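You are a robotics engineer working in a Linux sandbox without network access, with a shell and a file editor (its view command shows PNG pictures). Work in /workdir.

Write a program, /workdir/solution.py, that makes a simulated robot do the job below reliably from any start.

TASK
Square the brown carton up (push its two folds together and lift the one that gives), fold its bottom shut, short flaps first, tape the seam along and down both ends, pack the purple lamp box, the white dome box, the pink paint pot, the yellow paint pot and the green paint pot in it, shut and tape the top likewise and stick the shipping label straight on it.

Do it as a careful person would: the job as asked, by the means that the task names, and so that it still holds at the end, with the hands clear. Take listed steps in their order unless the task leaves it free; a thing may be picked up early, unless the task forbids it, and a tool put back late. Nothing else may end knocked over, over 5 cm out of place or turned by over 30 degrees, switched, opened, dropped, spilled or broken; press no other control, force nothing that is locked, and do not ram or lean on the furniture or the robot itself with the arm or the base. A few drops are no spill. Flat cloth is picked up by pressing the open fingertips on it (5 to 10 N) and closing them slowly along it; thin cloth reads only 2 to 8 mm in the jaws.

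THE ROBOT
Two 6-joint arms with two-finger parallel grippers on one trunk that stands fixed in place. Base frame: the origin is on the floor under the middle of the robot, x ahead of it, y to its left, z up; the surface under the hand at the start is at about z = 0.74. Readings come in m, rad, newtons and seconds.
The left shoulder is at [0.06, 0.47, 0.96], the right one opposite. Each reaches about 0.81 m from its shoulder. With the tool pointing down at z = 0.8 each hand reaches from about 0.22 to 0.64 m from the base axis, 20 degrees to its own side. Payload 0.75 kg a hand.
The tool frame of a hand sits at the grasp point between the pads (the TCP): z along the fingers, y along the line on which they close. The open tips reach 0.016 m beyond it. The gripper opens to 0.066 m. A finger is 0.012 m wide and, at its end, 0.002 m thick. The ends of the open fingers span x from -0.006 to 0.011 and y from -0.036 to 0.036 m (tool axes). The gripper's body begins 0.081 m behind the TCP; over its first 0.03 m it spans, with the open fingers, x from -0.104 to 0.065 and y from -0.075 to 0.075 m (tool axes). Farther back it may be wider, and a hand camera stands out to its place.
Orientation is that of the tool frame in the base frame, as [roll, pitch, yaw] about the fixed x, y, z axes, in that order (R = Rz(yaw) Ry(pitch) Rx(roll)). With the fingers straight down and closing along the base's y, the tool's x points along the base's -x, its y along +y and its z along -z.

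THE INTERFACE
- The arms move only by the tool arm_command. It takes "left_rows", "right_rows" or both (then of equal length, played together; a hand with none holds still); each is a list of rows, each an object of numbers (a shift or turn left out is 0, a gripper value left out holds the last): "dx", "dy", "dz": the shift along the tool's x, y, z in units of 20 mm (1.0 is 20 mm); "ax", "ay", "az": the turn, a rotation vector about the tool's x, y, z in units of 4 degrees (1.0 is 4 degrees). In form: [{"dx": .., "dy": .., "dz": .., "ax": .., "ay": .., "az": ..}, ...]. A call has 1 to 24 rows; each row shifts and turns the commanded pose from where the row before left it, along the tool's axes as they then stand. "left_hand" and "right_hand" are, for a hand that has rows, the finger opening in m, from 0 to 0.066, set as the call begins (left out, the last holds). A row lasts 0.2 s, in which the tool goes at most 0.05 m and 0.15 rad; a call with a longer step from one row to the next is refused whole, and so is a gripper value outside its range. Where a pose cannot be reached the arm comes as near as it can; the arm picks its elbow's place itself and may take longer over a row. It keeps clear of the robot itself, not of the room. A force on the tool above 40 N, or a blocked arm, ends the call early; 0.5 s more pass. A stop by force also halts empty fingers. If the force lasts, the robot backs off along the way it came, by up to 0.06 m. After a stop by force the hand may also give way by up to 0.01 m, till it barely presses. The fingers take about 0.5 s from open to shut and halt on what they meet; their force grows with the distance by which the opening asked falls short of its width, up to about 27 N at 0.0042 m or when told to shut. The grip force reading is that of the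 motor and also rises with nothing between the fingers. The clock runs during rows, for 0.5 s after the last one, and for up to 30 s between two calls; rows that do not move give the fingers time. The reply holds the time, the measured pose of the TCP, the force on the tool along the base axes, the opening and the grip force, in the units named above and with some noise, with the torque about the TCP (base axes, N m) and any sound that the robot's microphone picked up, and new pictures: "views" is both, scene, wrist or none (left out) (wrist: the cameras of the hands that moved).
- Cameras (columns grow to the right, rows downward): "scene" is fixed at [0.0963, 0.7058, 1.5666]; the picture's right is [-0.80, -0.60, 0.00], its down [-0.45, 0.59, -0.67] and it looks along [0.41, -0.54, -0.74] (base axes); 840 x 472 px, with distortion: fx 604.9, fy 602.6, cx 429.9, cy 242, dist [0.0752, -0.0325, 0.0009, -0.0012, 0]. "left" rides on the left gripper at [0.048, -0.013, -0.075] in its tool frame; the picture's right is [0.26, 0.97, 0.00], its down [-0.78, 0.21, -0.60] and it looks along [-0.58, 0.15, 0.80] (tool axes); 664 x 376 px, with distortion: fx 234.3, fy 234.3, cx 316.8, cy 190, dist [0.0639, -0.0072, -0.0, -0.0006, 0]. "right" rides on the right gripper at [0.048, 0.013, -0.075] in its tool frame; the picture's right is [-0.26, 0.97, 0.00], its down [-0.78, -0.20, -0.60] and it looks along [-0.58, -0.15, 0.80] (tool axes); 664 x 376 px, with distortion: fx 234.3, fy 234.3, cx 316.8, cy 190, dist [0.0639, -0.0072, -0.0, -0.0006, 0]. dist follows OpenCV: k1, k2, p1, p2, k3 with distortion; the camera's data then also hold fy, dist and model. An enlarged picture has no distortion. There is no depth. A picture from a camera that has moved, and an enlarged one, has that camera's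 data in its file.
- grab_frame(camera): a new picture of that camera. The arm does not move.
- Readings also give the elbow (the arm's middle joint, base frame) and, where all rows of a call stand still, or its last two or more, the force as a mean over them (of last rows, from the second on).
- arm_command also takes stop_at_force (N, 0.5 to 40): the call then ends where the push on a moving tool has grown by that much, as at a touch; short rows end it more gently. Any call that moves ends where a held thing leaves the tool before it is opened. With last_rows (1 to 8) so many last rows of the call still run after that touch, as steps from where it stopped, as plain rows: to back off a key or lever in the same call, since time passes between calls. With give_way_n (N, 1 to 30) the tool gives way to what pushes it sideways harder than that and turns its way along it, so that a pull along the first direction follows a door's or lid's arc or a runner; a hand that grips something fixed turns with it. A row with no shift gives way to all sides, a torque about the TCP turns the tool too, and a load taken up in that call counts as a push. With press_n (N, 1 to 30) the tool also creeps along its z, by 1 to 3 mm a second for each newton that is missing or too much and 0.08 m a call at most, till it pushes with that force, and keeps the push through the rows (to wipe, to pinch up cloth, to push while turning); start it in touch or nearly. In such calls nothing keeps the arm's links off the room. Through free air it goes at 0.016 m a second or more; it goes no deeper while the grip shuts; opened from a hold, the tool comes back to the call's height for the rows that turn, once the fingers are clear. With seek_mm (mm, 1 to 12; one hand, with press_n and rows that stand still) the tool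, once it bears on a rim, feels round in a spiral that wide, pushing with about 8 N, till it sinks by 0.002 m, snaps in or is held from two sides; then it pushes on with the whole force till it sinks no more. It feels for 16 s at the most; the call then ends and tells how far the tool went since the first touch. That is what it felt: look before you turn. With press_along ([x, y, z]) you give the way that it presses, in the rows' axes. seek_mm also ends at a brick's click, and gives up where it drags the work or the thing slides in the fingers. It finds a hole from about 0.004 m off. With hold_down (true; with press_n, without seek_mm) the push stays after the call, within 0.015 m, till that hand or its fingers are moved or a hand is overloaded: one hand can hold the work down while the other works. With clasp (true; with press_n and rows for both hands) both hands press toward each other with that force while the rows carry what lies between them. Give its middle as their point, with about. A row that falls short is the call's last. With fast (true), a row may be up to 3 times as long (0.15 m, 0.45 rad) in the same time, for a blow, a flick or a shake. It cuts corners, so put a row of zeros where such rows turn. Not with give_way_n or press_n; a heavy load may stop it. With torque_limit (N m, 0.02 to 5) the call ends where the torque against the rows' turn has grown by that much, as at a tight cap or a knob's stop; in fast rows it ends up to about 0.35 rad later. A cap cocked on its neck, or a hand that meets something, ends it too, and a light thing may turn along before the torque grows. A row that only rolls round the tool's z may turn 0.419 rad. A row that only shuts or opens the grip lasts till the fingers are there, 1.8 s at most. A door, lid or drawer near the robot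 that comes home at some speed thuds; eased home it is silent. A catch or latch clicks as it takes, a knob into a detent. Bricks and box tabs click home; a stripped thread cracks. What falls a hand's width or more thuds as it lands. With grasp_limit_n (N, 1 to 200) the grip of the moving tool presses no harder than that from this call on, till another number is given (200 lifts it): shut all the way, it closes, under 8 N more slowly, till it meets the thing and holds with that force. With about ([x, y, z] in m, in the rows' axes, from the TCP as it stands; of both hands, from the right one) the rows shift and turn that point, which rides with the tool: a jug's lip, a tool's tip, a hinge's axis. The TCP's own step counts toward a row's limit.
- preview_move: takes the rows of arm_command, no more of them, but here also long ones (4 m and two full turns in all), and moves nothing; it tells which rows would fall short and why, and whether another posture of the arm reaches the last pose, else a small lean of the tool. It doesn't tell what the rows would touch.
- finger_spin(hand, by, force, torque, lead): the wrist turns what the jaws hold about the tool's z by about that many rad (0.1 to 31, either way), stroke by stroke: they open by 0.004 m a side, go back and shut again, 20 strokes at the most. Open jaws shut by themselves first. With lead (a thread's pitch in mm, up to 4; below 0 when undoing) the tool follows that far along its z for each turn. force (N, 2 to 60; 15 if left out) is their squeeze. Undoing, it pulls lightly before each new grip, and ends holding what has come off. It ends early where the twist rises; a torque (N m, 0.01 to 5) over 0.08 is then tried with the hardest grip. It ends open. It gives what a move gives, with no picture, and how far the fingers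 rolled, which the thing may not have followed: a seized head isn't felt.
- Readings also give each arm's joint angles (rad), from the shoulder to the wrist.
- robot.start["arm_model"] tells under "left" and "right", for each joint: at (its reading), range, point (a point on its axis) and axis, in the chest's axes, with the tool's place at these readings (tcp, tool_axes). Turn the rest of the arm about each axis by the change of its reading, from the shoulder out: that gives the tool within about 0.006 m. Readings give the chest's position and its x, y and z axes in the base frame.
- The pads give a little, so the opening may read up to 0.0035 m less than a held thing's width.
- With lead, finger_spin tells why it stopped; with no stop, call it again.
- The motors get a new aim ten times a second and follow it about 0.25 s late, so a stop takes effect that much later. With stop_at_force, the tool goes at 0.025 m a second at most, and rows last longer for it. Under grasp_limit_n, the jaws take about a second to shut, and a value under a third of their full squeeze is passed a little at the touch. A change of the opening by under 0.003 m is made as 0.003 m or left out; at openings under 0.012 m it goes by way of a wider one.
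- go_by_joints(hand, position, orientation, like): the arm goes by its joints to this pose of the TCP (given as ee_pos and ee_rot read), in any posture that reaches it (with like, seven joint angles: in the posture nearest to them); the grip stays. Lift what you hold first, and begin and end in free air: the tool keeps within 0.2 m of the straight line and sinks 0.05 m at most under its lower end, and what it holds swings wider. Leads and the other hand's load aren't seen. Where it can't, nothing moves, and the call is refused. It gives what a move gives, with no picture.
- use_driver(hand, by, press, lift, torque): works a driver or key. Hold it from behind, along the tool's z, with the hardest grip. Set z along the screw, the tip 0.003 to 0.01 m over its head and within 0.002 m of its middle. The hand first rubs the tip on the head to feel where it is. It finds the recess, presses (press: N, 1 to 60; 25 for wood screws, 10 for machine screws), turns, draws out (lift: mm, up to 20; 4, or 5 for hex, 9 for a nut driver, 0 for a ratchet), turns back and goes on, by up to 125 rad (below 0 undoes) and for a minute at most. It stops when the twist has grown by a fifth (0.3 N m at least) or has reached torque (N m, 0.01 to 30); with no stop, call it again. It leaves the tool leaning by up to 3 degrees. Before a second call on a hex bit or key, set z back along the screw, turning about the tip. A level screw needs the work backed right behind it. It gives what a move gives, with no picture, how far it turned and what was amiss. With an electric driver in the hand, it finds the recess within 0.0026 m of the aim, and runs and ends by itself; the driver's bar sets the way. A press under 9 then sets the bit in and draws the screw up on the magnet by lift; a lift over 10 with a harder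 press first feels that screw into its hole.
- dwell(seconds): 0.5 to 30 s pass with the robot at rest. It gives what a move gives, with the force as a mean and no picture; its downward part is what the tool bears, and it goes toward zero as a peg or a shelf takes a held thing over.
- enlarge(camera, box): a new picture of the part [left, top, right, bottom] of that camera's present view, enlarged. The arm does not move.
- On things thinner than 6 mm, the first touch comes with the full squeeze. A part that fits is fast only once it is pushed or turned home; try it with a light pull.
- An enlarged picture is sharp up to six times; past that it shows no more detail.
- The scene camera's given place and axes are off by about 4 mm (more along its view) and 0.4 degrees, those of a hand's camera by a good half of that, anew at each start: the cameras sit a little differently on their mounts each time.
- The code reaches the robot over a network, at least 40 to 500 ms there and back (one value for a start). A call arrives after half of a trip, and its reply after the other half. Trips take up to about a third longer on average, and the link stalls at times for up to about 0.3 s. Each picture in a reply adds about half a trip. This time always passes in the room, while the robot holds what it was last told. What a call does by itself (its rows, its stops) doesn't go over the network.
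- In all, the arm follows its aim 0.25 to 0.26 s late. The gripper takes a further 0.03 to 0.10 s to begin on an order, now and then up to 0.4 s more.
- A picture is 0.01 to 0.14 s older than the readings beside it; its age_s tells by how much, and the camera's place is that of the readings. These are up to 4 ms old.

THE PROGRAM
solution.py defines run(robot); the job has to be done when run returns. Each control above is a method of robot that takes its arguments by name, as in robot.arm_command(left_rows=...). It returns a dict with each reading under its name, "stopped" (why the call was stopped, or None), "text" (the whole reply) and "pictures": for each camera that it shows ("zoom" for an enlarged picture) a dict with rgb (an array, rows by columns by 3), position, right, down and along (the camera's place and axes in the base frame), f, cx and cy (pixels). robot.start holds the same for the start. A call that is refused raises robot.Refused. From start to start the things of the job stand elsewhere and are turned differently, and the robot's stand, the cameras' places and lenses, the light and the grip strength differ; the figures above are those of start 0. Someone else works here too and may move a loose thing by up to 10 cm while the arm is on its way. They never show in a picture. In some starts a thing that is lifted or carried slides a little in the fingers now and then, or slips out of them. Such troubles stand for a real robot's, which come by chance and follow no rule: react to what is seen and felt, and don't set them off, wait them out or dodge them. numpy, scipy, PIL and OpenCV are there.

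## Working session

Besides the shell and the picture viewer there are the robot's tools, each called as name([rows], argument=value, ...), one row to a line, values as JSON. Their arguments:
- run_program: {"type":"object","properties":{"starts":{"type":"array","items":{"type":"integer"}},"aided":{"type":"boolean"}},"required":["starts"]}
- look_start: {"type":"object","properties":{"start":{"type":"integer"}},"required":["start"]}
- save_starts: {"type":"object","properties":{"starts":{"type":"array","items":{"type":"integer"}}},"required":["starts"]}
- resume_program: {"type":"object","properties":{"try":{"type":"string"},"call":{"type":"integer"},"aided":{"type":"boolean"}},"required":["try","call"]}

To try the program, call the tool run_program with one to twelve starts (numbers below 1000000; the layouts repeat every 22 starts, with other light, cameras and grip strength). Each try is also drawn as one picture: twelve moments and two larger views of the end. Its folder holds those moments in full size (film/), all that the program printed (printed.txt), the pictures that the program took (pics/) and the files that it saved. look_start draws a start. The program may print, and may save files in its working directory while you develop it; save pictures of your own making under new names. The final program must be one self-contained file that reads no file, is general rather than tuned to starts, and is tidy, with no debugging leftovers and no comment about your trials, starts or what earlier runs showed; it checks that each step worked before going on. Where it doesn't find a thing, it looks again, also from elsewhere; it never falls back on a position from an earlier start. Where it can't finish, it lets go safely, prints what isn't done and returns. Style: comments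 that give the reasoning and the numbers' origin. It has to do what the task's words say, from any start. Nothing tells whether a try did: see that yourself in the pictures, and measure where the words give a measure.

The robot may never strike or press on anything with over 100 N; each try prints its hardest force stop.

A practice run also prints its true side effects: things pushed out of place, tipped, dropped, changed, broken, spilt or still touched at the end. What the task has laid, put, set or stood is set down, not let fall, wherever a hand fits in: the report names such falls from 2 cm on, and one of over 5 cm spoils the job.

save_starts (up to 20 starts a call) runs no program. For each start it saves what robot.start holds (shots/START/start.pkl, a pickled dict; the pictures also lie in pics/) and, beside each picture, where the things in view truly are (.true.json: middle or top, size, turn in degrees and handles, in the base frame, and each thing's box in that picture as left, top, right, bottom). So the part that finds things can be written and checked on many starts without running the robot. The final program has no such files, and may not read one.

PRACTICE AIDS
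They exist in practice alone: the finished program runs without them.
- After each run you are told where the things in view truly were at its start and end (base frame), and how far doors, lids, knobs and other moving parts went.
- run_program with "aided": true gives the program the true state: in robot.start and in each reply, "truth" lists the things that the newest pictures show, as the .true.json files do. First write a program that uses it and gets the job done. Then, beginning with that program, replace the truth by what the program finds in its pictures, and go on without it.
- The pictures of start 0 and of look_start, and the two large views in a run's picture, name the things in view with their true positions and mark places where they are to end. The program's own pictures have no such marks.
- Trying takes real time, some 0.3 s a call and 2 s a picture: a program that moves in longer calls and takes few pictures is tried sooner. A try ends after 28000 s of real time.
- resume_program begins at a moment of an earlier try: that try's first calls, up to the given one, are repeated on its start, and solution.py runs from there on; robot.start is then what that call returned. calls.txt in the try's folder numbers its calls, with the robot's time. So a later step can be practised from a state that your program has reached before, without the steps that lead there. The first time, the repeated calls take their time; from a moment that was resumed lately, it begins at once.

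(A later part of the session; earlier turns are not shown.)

```bash
cd /workdir && ls && wc -l src/*.py && cat src/l_tape.py
```

```text
bak
dev
pics
runs
shots
solution.py
src
st
start0
v
   270 src/a_core.py
   231 src/b_rig.py
   130 src/c_carton.py
   148 src/d_calib.py
   220 src/e_plan.py
   209 src/f_see.py
   277 src/g_cell.py
   123 src/h_carry.py
   230 src/i_square.py
   172 src/j_turn.py
    75 src/k_flaps.py
   204 src/l_tape.py
    84 src/m_label.py
    84 src/p_job.py
  2457 total


# ------------------------------------------------------------------- taping

# Parts of the gun's outline that the right camera sees while holding it: the handle's end and sides and
# the hub's rim, each with the width over which it is sampled, and its weight.
HUB = circle(35, 9.3, 26, 35.5, np.arange(110, 251, 8))
GUN_MARKS = [(np.array([(-0.151, y, 0.016, -1, 0, 0, 0) for y in np.linspace(-0.024, -0.011, 6)]), 0.004, 1),
             (np.array([(x, y, 0.014, 0, k, 0, 0) for x in (-0.14, -0.12, -0.1) for y, k in ((-0.0285, -1), (-0.006, 1))]), 0.002, 0.5),
             (HUB, 0.0015, 1)]
HEEL = vec(0.140, -0.062, -0.029)        # where the roller's rim meets the table as the gun is rolled up
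START = (-0.158, -0.026, -157, 0, 0)


class Taping(Folding):

    def gun_on_deck(self, x, z, pitch):
        """The gun's pose with its roller's axis at x, z of the deck and its nose `pitch` degrees up."""
        R = turn(Y, pitch) @ np.c_[-X, Z, Y]
        return self.carton.deck * Pose(np.stack(np.broadcast_arrays(x, 0 * x, z), -1) - R @ ROLLER, R)

    def gun_track(self, stops, q):
        """Joint angles that lead the roller from stop to stop, and the push at each."""
        stops, track = np.array(stops, float), []
        fine = np.concatenate([stops[:1]] + [
            np.linspace(a, b, int(np.max(np.abs(b - a)[:3] / (0.012, 0.012, 5))) + 2)[1:] for a, b in zip(stops, stops[1:])])
        for x, z, pitch in fine[:, :3]:
            q = self.right.solve(self.gun_on_deck(x, z, pitch) * self.gun_held.inv(), q)
            track.append(q)
        return np.array(track), fine[:, 3:] @ self.carton.deck.R.T[[0, 2]]

    def gun_sweep(self, stops, q):
        return self.sweep("right", self.gun_track(stops, q)[0][::-3], 0.022, placed(self.gun_held, GUN))

    def roll(self, stops, speed=0.03):
        """Lead the roller on through stops. Tells where it then is on the deck."""
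        track, pushes = self.gun_track([self.stop] + stops, self.right.q)
        self.heard, self.stop = "", stops[-1]
        self.move(right=[self.right.pressing(q, push, self.gun_held(ROLLER)) for q, push in zip(track, pushes)][1:],
                  speed=speed, spin=15, hold=1)
        roll(self, np.round(self.stop, 3))
        return (self.carton.deck.inv() * self.at("right") * self.gun_held)(ROLLER)

    def see_gun(self):
        """Find how far the gun has drooped and slid in the jaws, by its red hub and the far end of its handle."""
        self.holds("right", "gun")
        view, (droop, slide, aside) = self.look("right"), grid(np.arange(-12, 48), np.arange(-7, 8) * 0.002, np.arange(-2, 3) * 0.0015)
        image, poses = likeness(view, "gun"), GUN_GRIP.inv() * Pose(np.outer(slide, X)).turned(Y, droop, GUN_PINCH)
        seen = self.at("right") * poses * Pose(np.outer(aside, Y))
        fits = sum(weight * contrast(view, [image], outline, seen, width) for outline, width, weight in GUN_MARKS)
        best = fits.argmax()
        log("see gun", round(fits[best], 2), droop[best], slide[best], aside[best])
        if fits[best] > 0.45:
            self.gun_held = poses[best]
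        self.right.load = placed(self.gun_held, GUN)
        self.held("right", "gun", "seen")

    def plan_gun(self, gun):
        """The posture over the lying gun, and the hand's poses on it and as it is rolled up on edge.

        Lifted flat, the gun would twist in all but the strongest grip; so its roller stays on the table meanwhile."""
        # The wrist stays bent upward, as in taping. For that the forearm's roll has to be off its stop, so the fingers come aslant.
        slant, swing = grid(np.arange(0, 21), [0, -0.15, -0.3, -0.45, -0.6])
        # The shoulder cannot lift the gun further out than 0.55 m, so it is drawn in meanwhile.
        draw, grip = np.clip(np.linalg.norm((gun.p - SHOULDER["right"])[:2]) - 0.5, 0, 0.08), self.gun_held.inv()
        on = gun * Pose().turned(X, slant, GUN_PINCH) * grip
        rolled = [gun * Pose(np.outer((angle / 70) ** 2, -X * draw)) * Pose().turned(X, angle, HEEL).turned(Y, angle ** 2 / 330, HEEL)
                  .turned(Z, swing * (angle - slant), HEEL) * grip for angle in np.maximum(slant, np.c_[[0, 25, 40, 55, 70]])]
        steps, room = stack([on * Pose(-Z * 0.08), on, *rolled, rolled[-1].shifted(Z * 0.05)]), self.obstacles("right", ["gun"])[1:]
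        bare, laden = (self.gaps("right", room, 0.04, load) for load in ((), placed(self.gun_held, GUN)))
        i, track, cost = best_track(
            self.right, steps, lambda q, k: np.where(q[:, 4] < 0, crowding(bare(q)) + (k > 2 and crowding(laden(q), -0.01)), np.inf), slant - swing)
        log("gun", slant[i], swing[i], round(cost, 1), track[1], track[-1])
        return track, [steps[i, k] for k in range(1, len(track))]

    def take_gun(self):
        arm, planned = self.right, self.things["gun"]
        track, way = self.plan_gun(planned)
        self.go("right", track[0], 0.05)
        take = self.see_thing("gun", "right") * way[0]
        # The fingers come down well behind the roll, and from there its hub shows just how far to go on.
        back = planned.R @ (-0.008 * X)
        self.move(right=[take.shifted(back) * Pose(-Z * 0.05), take.shifted(back)], speed=0.08)
        self.settle("right")
        view, shifts = self.look("right"), np.stack(grid(np.arange(-16, 17) * 0.0005, np.arange(-8, 9) * 0.001, [0]), -1)
        fits = contrast(view, [likeness(view, "gun")], HUB, self.things["gun"] * Pose(shifts), 0.001)
        log("hub", fits.max(), shifts[fits.argmax()])
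        if fits.max() < 0.25:
            raise Trouble("the gun was moved")
        gun = self.things["gun"] * Pose(shifts[fits.argmax()])
        way = [gun * planned.inv() * pose for pose in way]
        self.move(right=way[0], speed=0.03)
        self.settle("right")
        self.grip("right", 0.0)
        self.move(right=way[1], speed=0.02)
        self.grip("right", 0.0)       # now that the handle lies true in the jaws
        self.holds("right", "gun")
        self.held("right", "gun", "gripped")
        self.taken = (self.things.pop("gun"), track[0], track[1])
        if not self.gun_home or (self.gun_home.gap(gun)[0] > 0.04 and "gun" not in self.fallen):
            self.gun_home = gun
        arm.carried, arm.load, arm.weight = "gun", placed(self.gun_held, GUN), (4.3, self.gun_held((0.015, -0.003, -0.002)))
        arm.trim = np.zeros(6)
        self.move(right=way[2:], speed=0.06, spin=25)
        self.held("right", "gun", "up") if self.look("right") else None

    def put_gun_back(self):
        arm = self.right
        self.see_gun()
        track, way = self.plan_gun(self.gun_home)
        self.go("right", track[-1])
        self.holds("right", "gun")
        self.move(right=way[-2:0:-1], speed=0.06, spin=25)
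        self.held("right", "gun", "down")
        arm.unload()
        self.things["gun"], self.gun_held = self.gun_home, GUN_GRIP.inv()
        self.move(right=way[0], speed=0.02, widths={"right": 0.03})
        self.grip("right", 0.05)
        self.move(right=way[0] * Pose(-Z * 0.07), speed=0.08)

    def start_strip(self):
        """Press the roller on the far wall till the tape is heard to run off. Tells the wall's place and the push."""
        self.stop = START
        self.save("pre")
        self.roll([START])
        for k, force in enumerate((5, 7, 9, 11)):
            x = self.roll([(-0.136, -0.026 + 0.002 * k + dz, -157, force, 0) for dz in (0, 0.004)])[0]
            if "rip" in self.heard:
                return np.clip(x, -0.142, -0.13), force
        self.roll([START])
        raise Trouble("the tape does not take")

    def run_tape(self, stops, speed=0.03):
        """Roll on with the tape stuck down. It tears where the roller goes far without pressing it on."""
        place = self.roll(stops, speed)
        if "snap" in self.heard:
            raise Trouble("the tape tore")
        return place

    def cut_strip(self, x, z):
        """Tip the gun forward on the near wall till its blade is heard to part the tape."""
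        for force in (3.5, 6):
            for pitch in (36, 44, 52, 58, 64):
                a = np.radians(pitch)
                self.roll([(x + max(0, 0.025 * np.sin(a) - 0.011 * np.cos(a) - 0.012), z, -pitch, -force, 0)])
                if "snap" in self.heard:
                    self.roll([(x + 0.035, z + 0.01, -pitch, 0, 0)])
                    return
            self.roll([(x, z, -27, -6, 0)])
        raise Trouble("the tape was not cut")

    def lay_strip(self):
        """Lay one strip from down the far end, along the seam, to down the near end, and cut it."""
        middle = (-0.03, 0.012, -90, 0, 0)
        first = [START, (-0.136, -0.007, -157, 0, 0), (-0.124, 0.02, -130, 0, 0), (-0.105, 0.012, -105, 0, 0), middle]
        second = [middle, (0.03, 0.012, -78, 0, 0), (0.11, 0.012, -60, 0, 0), (0.13, 0.005, -45, 0, 0),
                  (0.136, -0.01, -27, 0, 0), (0.136, -0.044, -27, 0, 0), (0.15, -0.044, -60, 0, 0)]
        q = min(postures("right", self.gun_on_deck(np.array(START[0]), *START[1:3]) * GUN_GRIP), key=lambda q: q[4])
        self.hold_down("left", [(x, 0, 0) for x in (0.05, 0.065, 0.08, 0.095)], OPEN, 18, self.gun_sweep(first, q), 0.075)
        self.note("hold")
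        self.take_gun()
        self.go("right", self.gun_track([START], q)[0][0])
        self.see_gun()
        if self.gun_held.gap(GUN_GRIP.inv())[1] > 10:
            raise Trouble("the gun has twisted in the jaws")
        self.move(right=self.gun_track(first + second, q)[0][0], speed=0.05)
        x, force = self.start_strip()
        self.run_tape([(x, -0.007, -157, force, 0), (x, 0.008, -145, 5, 0)])
        self.run_tape([(x + 0.012, 0.021, -128, 0, 0), (x + 0.028, 0.019, -108, 0, 0)])
        z = np.clip(self.run_tape([(x + 0.034, 0.012, -98, 0, -10)])[2], 0.008, 0.014)
        self.run_tape([(-0.06, z, -90, 0, -10), (-0.03, z, -90, 0, -10)], 0.04)
        self.held("right", "gun", "mid") if self.look("right") else None
        # The strip holds the flaps by now, so the left hand can step aside and only keep the carton from sliding.
        self.let_go("left")
        self.hold_down("left", [(x, y, 0) for x in (0.02, 0.05, 0.08) for y in (-0.052, -0.064)], 0.0, 16,
                       self.gun_sweep(second, self.right.q), 0.03, loose=False)
        self.note("hold2")
        self.save("hop")
        self.run_tape([(0.03, z, -78, 0, -10), (0.07, z, -72, 0, -10), (0.112, z, -64, 0, -8)], 0.04)
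        # The roller has to come at the near wall below the corner, or it rides up over it.
        high = self.run_tape([(0.125, z, -52, 0, 0), (0.143, 0.006, -38, 0, 0), (0.144, -0.012, -28, 0, 0)])[2] + 0.012
        x, _, z = self.run_tape([(0.142, -0.013 - high, -27, 0, 0), (0.136, -0.013 - high, -27, -6, 0)])
        x, z = np.clip(x, 0.13, 0.142), -0.044 - np.clip(high + z + 0.013, -0.01, 0.01)
        self.run_tape([(x, z, -27, -6, 0)])
        self.cut_strip(x, z)
        self.move(right=self.right.aim.shifted(Z * 0.07), speed=0.08)
        self.let_go("left")
        self.park("left")
        self.put_gun_back()

    def tape(self):
        flaps = [(wall, self.carton.end_up) for wall in LONG_WALLS]
        try:
            self.lay_strip()
        except Trouble:
            self.carton = self.carton.folded(dict.fromkeys(flaps, 53))
            raise
        self.carton = self.carton.folded(dict.fromkeys(flaps, 80))            # to be seen
        self.park("right")
        self.see_carton()
        if min(self.long_flaps()) < 72:
            raise Trouble("the tape does not hold the flaps")
        self.carton = self.carton.folded(dict.fromkeys(flaps, 90))
        self.carton.opened = SQUARE
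```

```bash
cd /workdir && ls runs | tail -20
```

```text
080_start14
081_start1
081_start11
081_start3
081_start4
081_start5
081_start6
082_start3
083_start5
084_start22
084_start24
084_start29
084_start30
084_start31
084_start32
084_start34
084_start35
085_start24
086_start24
087_start24
```

```bash
cd /workdir && cat src/a_core.py src/b_rig.py
```

```text
from contextlib import suppress

import cv2
import numpy as np
from scipy.ndimage import gaussian_filter, map_coordinates
from scipy.optimize import least_squares
from scipy.spatial.distance import cdist
from scipy.spatial.transform import Rotation

X, Y, Z = np.eye(3)
TABLE = 0.74                      # height of the table top, from the job's description
HANDS = ("left", "right")
OTHER = {"left": "right", "right": "left"}


class Trouble(Exception):
    """A step did not work."""


class NoWay(Trouble):
    """The robot refused what was planned for it."""


# ---------------------------------------------------------------- geometry

def vec(*v):
    return np.array(v, float)


def unit(v):
    v = np.asarray(v, float)
    return v / np.linalg.norm(v)


def turn(axis, degrees):
    x, y, z = unit(axis)
    K, a = np.array([[0, -z, y], [z, 0, -x], [-y, x, 0]]), np.radians(degrees)[..., None, None]
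    return np.eye(3) + np.sin(a) * K + (1 - np.cos(a)) * K @ K


def apply(R, v):
    return (R @ np.asarray(v, float)[..., None])[..., 0]


def grid(*ranges):
    """All combinations of the values, one flat array to each range."""
    return [values.ravel() for values in np.meshgrid(*ranges, indexing="ij")]


def rotvec(R):
    return Rotation.from_matrix(R).as_rotvec()


def from_rotvec(v):
    return Rotation.from_rotvec(v).as_matrix()


def rot_about(i, j, a):
    """The turn of axis i toward axis j by a (rad), for one angle or an array of them."""
    R = np.zeros(np.shape(a) + (3, 3))
    R[..., 3 - i - j, 3 - i - j] = 1
    R[..., i, i] = R[..., j, j] = np.cos(a)
    R[..., j, i] = np.sin(a)
    R[..., i, j] = -R[..., j, i]
    return R


def rot_z(a):
    return rot_about(0, 1, a)


def rot_y(a):
    return rot_about(2, 0, a)


def axes_zy(z, y):
    """Tool axes with the fingers along z, closing as nearly along y as that allows."""
    z = unit(z)
    y = unit(np.asarray(y, float) - z * np.dot(y, z))
    return np.c_[np.cross(y, z), y, z]


def axes_zx(z, x):
    z = unit(z)
    x = unit(np.asarray(x, float) - z * np.dot(x, z))
    return np.c_[x, np.cross(z, x), z]


class Pose:
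    """A rigid frame, or an array of them. pose * other chains frames; pose(points) maps points out of it."""

    def __init__(self, p=(0, 0, 0), R=None):
        self.p = np.array(p, float)
        self.R = np.eye(3) if R is None else np.array(R, float)
        if self.p.shape != self.R.shape[:-1]:
            shape = np.broadcast_shapes(self.p.shape, self.R.shape[:-1])
            self.p, self.R = np.broadcast_to(self.p, shape), np.broadcast_to(self.R, shape + (3,))

    def __mul__(self, other):
        return Pose(self(other.p), self.R @ other.R)

    def __call__(self, points):
        return apply(self.R, points) + self.p

    def __getitem__(self, index):
        return Pose(self.p[index], self.R[index])

    def inv(self):
        back = np.swapaxes(self.R, -1, -2)
        return Pose(-apply(back, self.p), back)

    def shifted(self, d):
        return Pose(self.p + np.asarray(d, float), self.R)

    def turned(self, axis, degrees, about=None):
        Q = turn(axis, degrees)
        c = self.p if about is None else np.asarray(about, float)
        return Pose(c + apply(Q, self.p - c), Q @ self.R)

    def toward(self, other, t):
        return Pose(self.p + (other.p - self.p) * t,
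                    self.R @ from_rotvec(rotvec(self.R.T @ other.R) * t))

    def gap(self, other):
        """Distance (m) and angle (degrees) to another pose."""
        return (np.linalg.norm(other.p - self.p),
                np.degrees(np.linalg.norm(rotvec(self.R.T @ other.R))))


def stack(poses):
    """Poses, or arrays of them, side by side along a new last index."""
    return Pose(np.stack(np.broadcast_arrays(*[pose.p for pose in poses]), -2),
                np.stack(np.broadcast_arrays(*[pose.R for pose in poses]), -3))


# -------------------------------------------------------------- kinematics
# Link lengths and joint ranges are those of robot.start["arm_model"] with all joints at zero.
# The third of its seven joints is fixed, so six are kept here.

READ_SHOULDER = {"left": vec(0.06, 0.47, 0.96), "right": vec(0.06, -0.47, 0.96)}
SHOULDER = dict(READ_SHOULDER)            # where the shoulders truly are, once the arms are calibrated
SENSE = {"left": -1, "right": 1}          # the left arm's waist and rolls count the other way
UPPER_ARM, FOREARM, WRIST_TO_TCP = vec(0.0595, 0, 0.3), 0.3, 0.1998
JOINT_MIN = vec(-3.054, -1.815, 0.035, -3.054, -1.833, -3.054)
JOINT_MAX = vec(3.054, 1.222, 3.107, 3.054, 2.199, 3.054)


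def links(hand, q):
    """Origins and axes of upper arm, forearm, wrist and tool, for one set of angles or many."""
    s, q = SENSE[hand], np.asarray(q, float)
    upper = rot_z(s * q[..., 0]) @ rot_y(q[..., 1])
    elbow = SHOULDER[hand] + upper @ UPPER_ARM
    fore = upper @ rot_y(q[..., 2])
    wrist = elbow + fore[..., 2] * FOREARM
    rolled = fore @ rot_z(s * q[..., 3])
    R = rolled @ rot_y(q[..., 4]) @ rot_z(s * q[..., 5])
    origins = np.stack([SHOULDER[hand] + 0 * elbow, elbow, wrist, wrist + R[..., 2] * WRIST_TO_TCP], -2)
    return origins, np.stack([upper, fore, rolled, R], -3)


def chain(hand, q):
    """The tool's pose, the joints' axes and a point on each."""
    s, (origins, (upper, fore, rolled, R)) = SENSE[hand], links(hand, q)
    axes = np.array([s * Z, upper[:, 1], upper[:, 1], s * fore[:, 2], rolled[:, 1], s * R[:, 2]])
    return Pose(origins[3], R), axes, origins[[0, 0, 1, 2, 2, 2]]


def forward(hand, q):
    origins, axes = links(hand, q)
    return Pose(origins[..., 3, :], axes[..., 3, :, :])


def as_read(hand, q):
    """The tool's pose as the robot reckons it from these readings."""
    return forward(hand, q).shifted(READ_SHOULDER[hand] - SHOULDER[hand])


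def inverse(hand, p, R):
    """The two elbow-up joint sets (wrist bent one way or the other) for poses; NaN if too far."""
    s = SENSE[hand]
    w = p - R[..., 2] * WRIST_TO_TCP - SHOULDER[hand]
    upper, kink = np.linalg.norm(UPPER_ARM), np.arctan2(UPPER_ARM[0], UPPER_ARM[2])
    c = ((w * w).sum(-1) - upper ** 2 - FOREARM ** 2) / (2 * upper * FOREARM)
    bend, waist = np.arccos(np.where(np.abs(c) <= 1, c, np.nan)), np.arctan2(w[..., 1], w[..., 0])
    lean = (np.arctan2(np.hypot(w[..., 0], w[..., 1]), w[..., 2])
            - np.arctan2(FOREARM * np.sin(bend), upper + FOREARM * np.cos(bend)))
    M = np.swapaxes(rot_z(waist) @ rot_y(lean + bend), -1, -2) @ R
    return np.array([np.stack([s * waist, lean - kink, bend + kink, s * np.arctan2(k * M[..., 1, 2], k * M[..., 0, 2]),
                               k * np.arccos(np.clip(M[..., 2, 2], -1, 1)),
                               s * np.arctan2(k * M[..., 2, 1], -k * M[..., 2, 0])], -1) for k in (1, -1)])


def postures(hand, pose):
    return [q for q in inverse(hand, pose.p, pose.R) if np.isfinite(q).all()]


def nearest_posture(hand, pose, q):
    found = postures(hand, pose)
    return min(found, key=lambda other: np.abs(other - q).sum()) if found else None


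def force_torque(hand, q, force, point):
    """The torque on each joint of a force that acts at a point given in the tool's frame."""
    pose, axes, points = chain(hand, q)
    return (axes * np.cross(pose(point) - points, force)).sum(1)


def gravity_torque(hand, q):
    """Weight's torque on each joint, with rough link masses for an arm of this size."""
    pose, axes, points = chain(hand, q)
    shoulder, elbow, wrist = points[1], points[2], points[3]
    masses = ((1, 0.79, shoulder + (elbow - shoulder) * 0.68), (2, 0.73, elbow + (wrist - elbow) * 0.62),
              (4, 0.67, wrist + pose.R[:, 2] * 0.082))
    torque = np.zeros(6)
    for last, mass, at in masses:
        arm = np.cross(at - points[:last + 1], -9.81 * mass * Z)
        torque[:last + 1] += (axes[:last + 1] * arm).sum(1)
    return torque


# ----------------------------------------------------------------- cameras

class View:
    """A picture with the place and lens of its camera."""

    def __init__(self, picture):
        self.rgb = np.asarray(picture["rgb"])
        self.given = Pose(picture["position"], Rotation.from_matrix(
            np.c_[picture["right"], picture["down"], picture["along"]]).as_matrix())
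        self.pose = self.given
        self.focal = vec(picture["f"], picture.get("fy", picture["f"]))
        self.centre = vec(picture["cx"], picture["cy"])
        self.dist = np.array(picture.get("dist", np.zeros(5)), float)
        self.size = vec(self.rgb.shape[1], self.rgb.shape[0])

    def project(self, points, pose=None):
        """Pixels of points; those behind the camera or far outside its field land off the picture."""
        pose = pose or self.pose
        v = (np.atleast_2d(points) - pose.p) @ pose.R
        depth = np.maximum(v[:, 2], 1e-6)
        x, y = np.clip(v[:, 0] / depth, -2, 2), np.clip(v[:, 1] / depth, -2, 2)
        k1, k2, p1, p2, k3 = self.dist
        r2 = np.minimum(x * x + y * y, 4.0)
        g = 1 + r2 * (k1 + r2 * (k2 + r2 * k3))
        uv = np.c_[x * g + 2 * p1 * x * y + p2 * (r2 + 2 * x * x),
                   y * g + p1 * (r2 + 2 * y * y) + 2 * p2 * x * y] * self.focal + self.centre
        uv[v[:, 2] < 0.005] = -1000
        return uv

    def rays(self, pixels):
        K = np.array([[self.focal[0], 0, self.centre[0]], [0, self.focal[1], self.centre[1]], [0, 0, 1]])
        flat = cv2.undistortPoints(np.asarray(pixels, float).reshape(-1, 1, 2), K, self.dist).reshape(-1, 2)
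        d = np.c_[flat, np.ones(len(flat))] @ self.pose.R.T
        return d / np.linalg.norm(d, axis=1, keepdims=True)

    def at_height(self, pixels, z):
        d = self.rays(pixels)
        return self.pose.p + d * ((z - self.pose.p[2]) / d[:, 2])[:, None]

    def inside(self, uv, border=0):
        return ((uv >= border) & (uv <= self.size - 1 - border)).all(-1)

    def sample(self, image, uv):
        return map_coordinates(image, [uv[..., 1], uv[..., 0]], order=1, cval=np.nan)

    def plan(self, image, z, x_range, y_range, cell):
        """The image laid out on the level plane z: rows run along x, columns along y."""
        xs, ys = np.arange(*x_range, cell), np.arange(*y_range, cell)
        uv = self.project(np.stack(grid(xs, ys, [z]), -1)).reshape(len(xs), len(ys), 2).astype(np.float32)
        return cv2.remap(image, uv[..., 0], uv[..., 1], cv2.INTER_LINEAR), self.inside(uv)


# ------------------------------------------------------------------ motion

# A moving joint trails its aim by its friction, and sags under its load; both were measured from
# the readings of slow moves (degrees, and degrees per N m of weight's torque).
FRICTION = np.radians(vec(0.20, 0.65, 0.35, 0.20, 0.27, 0.20))
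FRICTION_BY_LOAD = np.radians(vec(0, 0.075, 0.03, 0, 0, 0))
SAG = np.radians(vec(0, 0.21, 0.07, 0.3, 0.3, 0))
GIVE = np.radians(vec(0.3, 0.21, 0.09, 0.3, 0.3, 4.5))       # how far a joint yields to 1 N m from outside
OPEN = 0.066
TIP = vec(0.0045, 0, 0.016)       # midway between the fingertips, in the tool's frame
DOWN = axes_zy(-Z, Y)


class Arm:
    """One arm. Poses and joint angles here are the true ones: the readings plus `offset`."""

    def __init__(self, hand):
        self.hand = hand
        self.offset = np.zeros(6)     # true joint angles less their readings
        self.mount = Pose()           # the hand camera's true place, in its given frame
        self.q = None                 # joint angles last aimed at
        self.drive = np.zeros(6)      # which way each joint was last driven, from -1 to 1
        self.trim = np.zeros(6)       # further lead, learnt from the readings while settling
        self.sent = None              # the pose that the robot holds as its command
        self.width = OPEN
        self.unload()

    def unload(self):
        self.carried = None           # the name of what it carries
        self.load = []                # the boxes of that, in the tool's frame
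        self.weight = (0.0, TIP)      # its weight (N), and where that acts

    @property
    def aim(self):
        return forward(self.hand, self.q)

    def slack(self, q):
        """How far (rad) the joints are from their stops; a straight elbow counts as a stop."""
        read = q - self.offset
        return min(np.min(read - JOINT_MIN), np.min(JOINT_MAX - read), read[2] - 0.25)

    def bend(self, q):
        return q[4] - self.offset[4]

    def solve(self, pose, near=None):
        q = nearest_posture(self.hand, pose, self.q if near is None else near)
        if q is None or self.slack(q) < 0.02:
            raise Trouble(f"the {self.hand} hand cannot reach {np.round(pose.p, 3)}")
        return q

    def pressing(self, q, force, point=TIP):
        """The angles to aim at so that, held at q by what it touches, the tool exerts this force."""
        return q + GIVE * force_torque(self.hand, q, force, point)

    def command(self, q):
        """The pose to command so that the arm comes to the joint angles q."""
        # A joint's lead swings over within a tenth of a degree of travel the other way.
        self.drive = np.clip(self.drive + (q - self.q) / np.radians(0.1), -1, 1)
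        self.q = q
        own, carried = gravity_torque(self.hand, q), force_torque(self.hand, q, -Z * self.weight[0], self.weight[1])
        lead = self.drive * (FRICTION + FRICTION_BY_LOAD * np.abs(own + carried)) - SAG * own - GIVE * carried + self.trim
        read = np.clip(q - self.offset + lead, JOINT_MIN + 0.005, JOINT_MAX - 0.005)
        read[2] = max(read[2], 0.21)
        return as_read(self.hand, read)

    def row(self, q):
        """The row of arm_command that leads on to q (its units are 20 mm and 4 degrees)."""
        target = self.command(q)
        # A swing of the lead can overrun a row's limit (50 mm, 8.6 degrees); the next row makes it up.
        excess = max(np.array(self.sent.gap(target)) / (0.049, 8.4))
        if excess > 1:
            target = self.sent.toward(target, 1 / excess)
        step, self.sent = self.sent.inv() * target, target
        values = np.r_[step.p / 0.02, np.degrees(rotvec(step.R)) / 4]
        return dict(zip(("dx", "dy", "dz", "ax", "ay", "az"), map(float, values)))


class Rig:
    """Both arms and the cameras, with the errors of their readings taken out."""

    def __init__(self, robot):
        self.robot = robot
        self.arms = {hand: Arm(hand) for hand in HANDS}
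        self.left, self.right = self.arms["left"], self.arms["right"]
        self.scene = View(robot.start["pictures"]["scene"])
        self.scene_fix = Pose()       # the scene camera's true place, in its given frame
        self.reply = robot.start
        self.heard = ""               # the sounds since this was last emptied
        for arm in self.arms.values():
            arm.q = self.joints(arm.hand)
            arm.width = self.reply[arm.hand + "_width"]

    def call(self, name, **arguments):
        try:
            reply = getattr(self.robot, name)(**arguments)
        except self.robot.Refused as refusal:
            raise NoWay(f"the robot refused a call ({refusal})") from None
        if "left_ee_pos" in reply:
            self.reply = reply
        self.heard += "".join(line for line in reply.get("text", "").splitlines() if line.startswith("heard"))
        return reply

    def read_joints(self, hand):
        return np.array(self.reply[hand + "_joint angles"], float)[[0, 1, 3, 4, 5, 6]]

    def joints(self, hand):
        return self.read_joints(hand) + self.arms[hand].offset

    def at(self, hand):
        """Where the tool truly is."""
        return forward(hand, self.joints(hand))

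    def opening(self, hand):
        return self.reply[hand + "_width"]

    def jump(self, hand, q):
        """Go by joints. This also makes the robot's command known exactly, which rows never do."""
        arm = self.arms[hand]
        before, target = arm.q, arm.command(q)
        try:
            reply = self.call("go_by_joints", hand=hand, position=target.p.tolist(), like=np.insert(q - arm.offset, 2, 0.0).tolist(),
                              orientation=Rotation.from_matrix(target.R).as_euler("xyz").tolist())
        except NoWay:
            arm.q = before
            raise
        arm.sent = target
        return reply

    def play(self, tracks, widths=None, **arguments):
        """Run lists of joint angles, one entry to a row of 0.2 s, for one hand or both."""
        for hand, track in tracks.items():
            arm = self.arms[hand]
            arguments[hand + "_rows"] = [arm.row(q) for q in track]
            if widths and widths.get(hand) is not None:
                arm.width = arguments[hand + "_hand"] = float(widths[hand])
        reply = self.call("arm_command", **arguments)
        if reply["stopped"] or "out of reach" in reply["text"]:
            self.after_stop(tracks, reply)
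        return reply

    def after_stop(self, hands, reply):
        for hand in hands:
            arm = self.arms[hand]
            arm.q, arm.trim = self.joints(hand), np.zeros(6)
            self.jump(hand, arm.q)
        raise Trouble(f"a move was stopped ({reply['stopped'] or 'out of reach'})")

    def travel(self, hand, way, **options):
        """Go through postures by the joints. Rows cannot pass a straight wrist, so go_by_joints does that part."""
        arm = self.arms[hand]
        for q in way:
            if arm.bend(arm.q) * arm.bend(q) > 0:
                self.move(**{hand: q}, **options)
            else:
                self.jump(hand, q)

    def move(self, left=None, right=None, speed=0.15, spin=35, hold=0, widths=None, by_joints=False, **options):
        """Take the hands through poses, in step with each other, easing in and out.

        speed is in m/s and spin in degrees/s. Between poses the tool goes straight, or with
        by_joints the joints do; then joint angles may be given in place of poses."""
        ways = {hand: way if isinstance(way, list) else [way]
                for hand, way in zip(HANDS, (left, right)) if way is not None}
        legs = max([len(way) for way in ways.values()], default=1)
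        for hand in widths or {}:
            ways.setdefault(hand, [self.arms[hand].q])
        fine = {hand: self.trace(hand, way + way[-1:] * (legs - len(way)), by_joints) for hand, way in ways.items()}
        # The time for each fine step is set by whichever hand, or joint, needs longest for it.
        steps = np.full(len(next(iter(fine.values()))) - 1, 1e-6)
        for hand, track in fine.items():
            poses = [forward(hand, q) for q in track]
            gaps = np.array([a.gap(b) for a, b in zip(poses, poses[1:])])
            swing = np.degrees(np.abs(np.diff(track, axis=0)).max(1))
            steps = np.max([steps, gaps[:, 0] / speed, gaps[:, 1] / spin, swing / (1.5 * spin)], axis=0)
        clock = np.r_[0, np.cumsum(steps)]
        # An abrupt start or stop makes the soft joints overshoot, and a load slip. The arms stop after each call.
        ramp = 1 + int(max(self.arms[hand].weight[0] for hand in ways))
        calls = int(np.ceil(clock[-1] / 0.2 / (22 - ramp)))
        rising = np.arange(1, np.ceil(clock[-1] / 0.2 / calls) + ramp + 1) / (ramp + 1)
        pace = np.minimum(1, np.minimum(rising, rising[::-1]))
        for k in range(calls):
            last = k == calls - 1
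            times = (k + np.r_[np.cumsum(pace) / pace.sum(), np.ones(hold * last)]) / calls * clock[-1]
            reply = self.play({hand: np.array([np.interp(times, clock, joint) for joint in track.T]).T for hand, track in fine.items()},
                              widths, **(options if last else {}))
        return reply

    def trace(self, hand, way, by_joints, pieces=16):
        """Joint angles in fine steps along a way, from the present aim on."""
        arm = self.arms[hand]
        track = [arm.q]
        for goal in way:
            begin = track[-1]
            shares = np.arange(1, pieces + 1) / pieces
            if by_joints or not isinstance(goal, Pose):
                end = arm.solve(goal, begin) if isinstance(goal, Pose) else goal
                track += [begin + (end - begin) * t for t in shares]
                continue
            for t in shares:
                track.append(arm.solve(forward(hand, begin).toward(goal, t), track[-1]))
                if np.abs(track[-1] - track[-2]).max() > 1.2:
                    raise Trouble(f"the {hand} wrist would have to flip on its way")
        return np.array(track)

    def grip(self, hand, width, **options):
        self.play({hand: [self.arms[hand].q] * 3}, {hand: width}, **options)
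        return self.opening(hand)

    def look(self, camera, around=None):
        """A new picture; with points `around`, the scene camera's is enlarged to just hold them."""
        if around is None:
            return self.view(camera, self.call("grab_frame", camera=camera)["pictures"][camera])
        uv = self.scene.project(around, self.scene.given * self.scene_fix)
        box = np.r_[np.maximum(uv.min(0), 0), np.minimum(uv.max(0), self.scene.size - 1)]
        return self.view(camera, self.call("enlarge", camera=camera, box=[int(v) for v in box])["pictures"]["zoom"])

    def view(self, camera, picture):
        """A picture just taken, with the true place of its camera and the arms as they stand in it."""
        view = View(picture)
        view.camera, view.read = camera, {hand: self.read_joints(hand) for hand in HANDS}
        view.opening = {hand: self.opening(hand) for hand in HANDS}
        if camera != "scene":
            view.given = as_read(camera, view.read[camera]).inv() * view.given
        self.place(view)
        return view

    def place(self, view):
        arm = self.arms.get(view.camera)
        view.pose = forward(arm.hand, view.read[arm.hand] + arm.offset) * view.given * arm.mount if arm else view.given * self.scene_fix
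```

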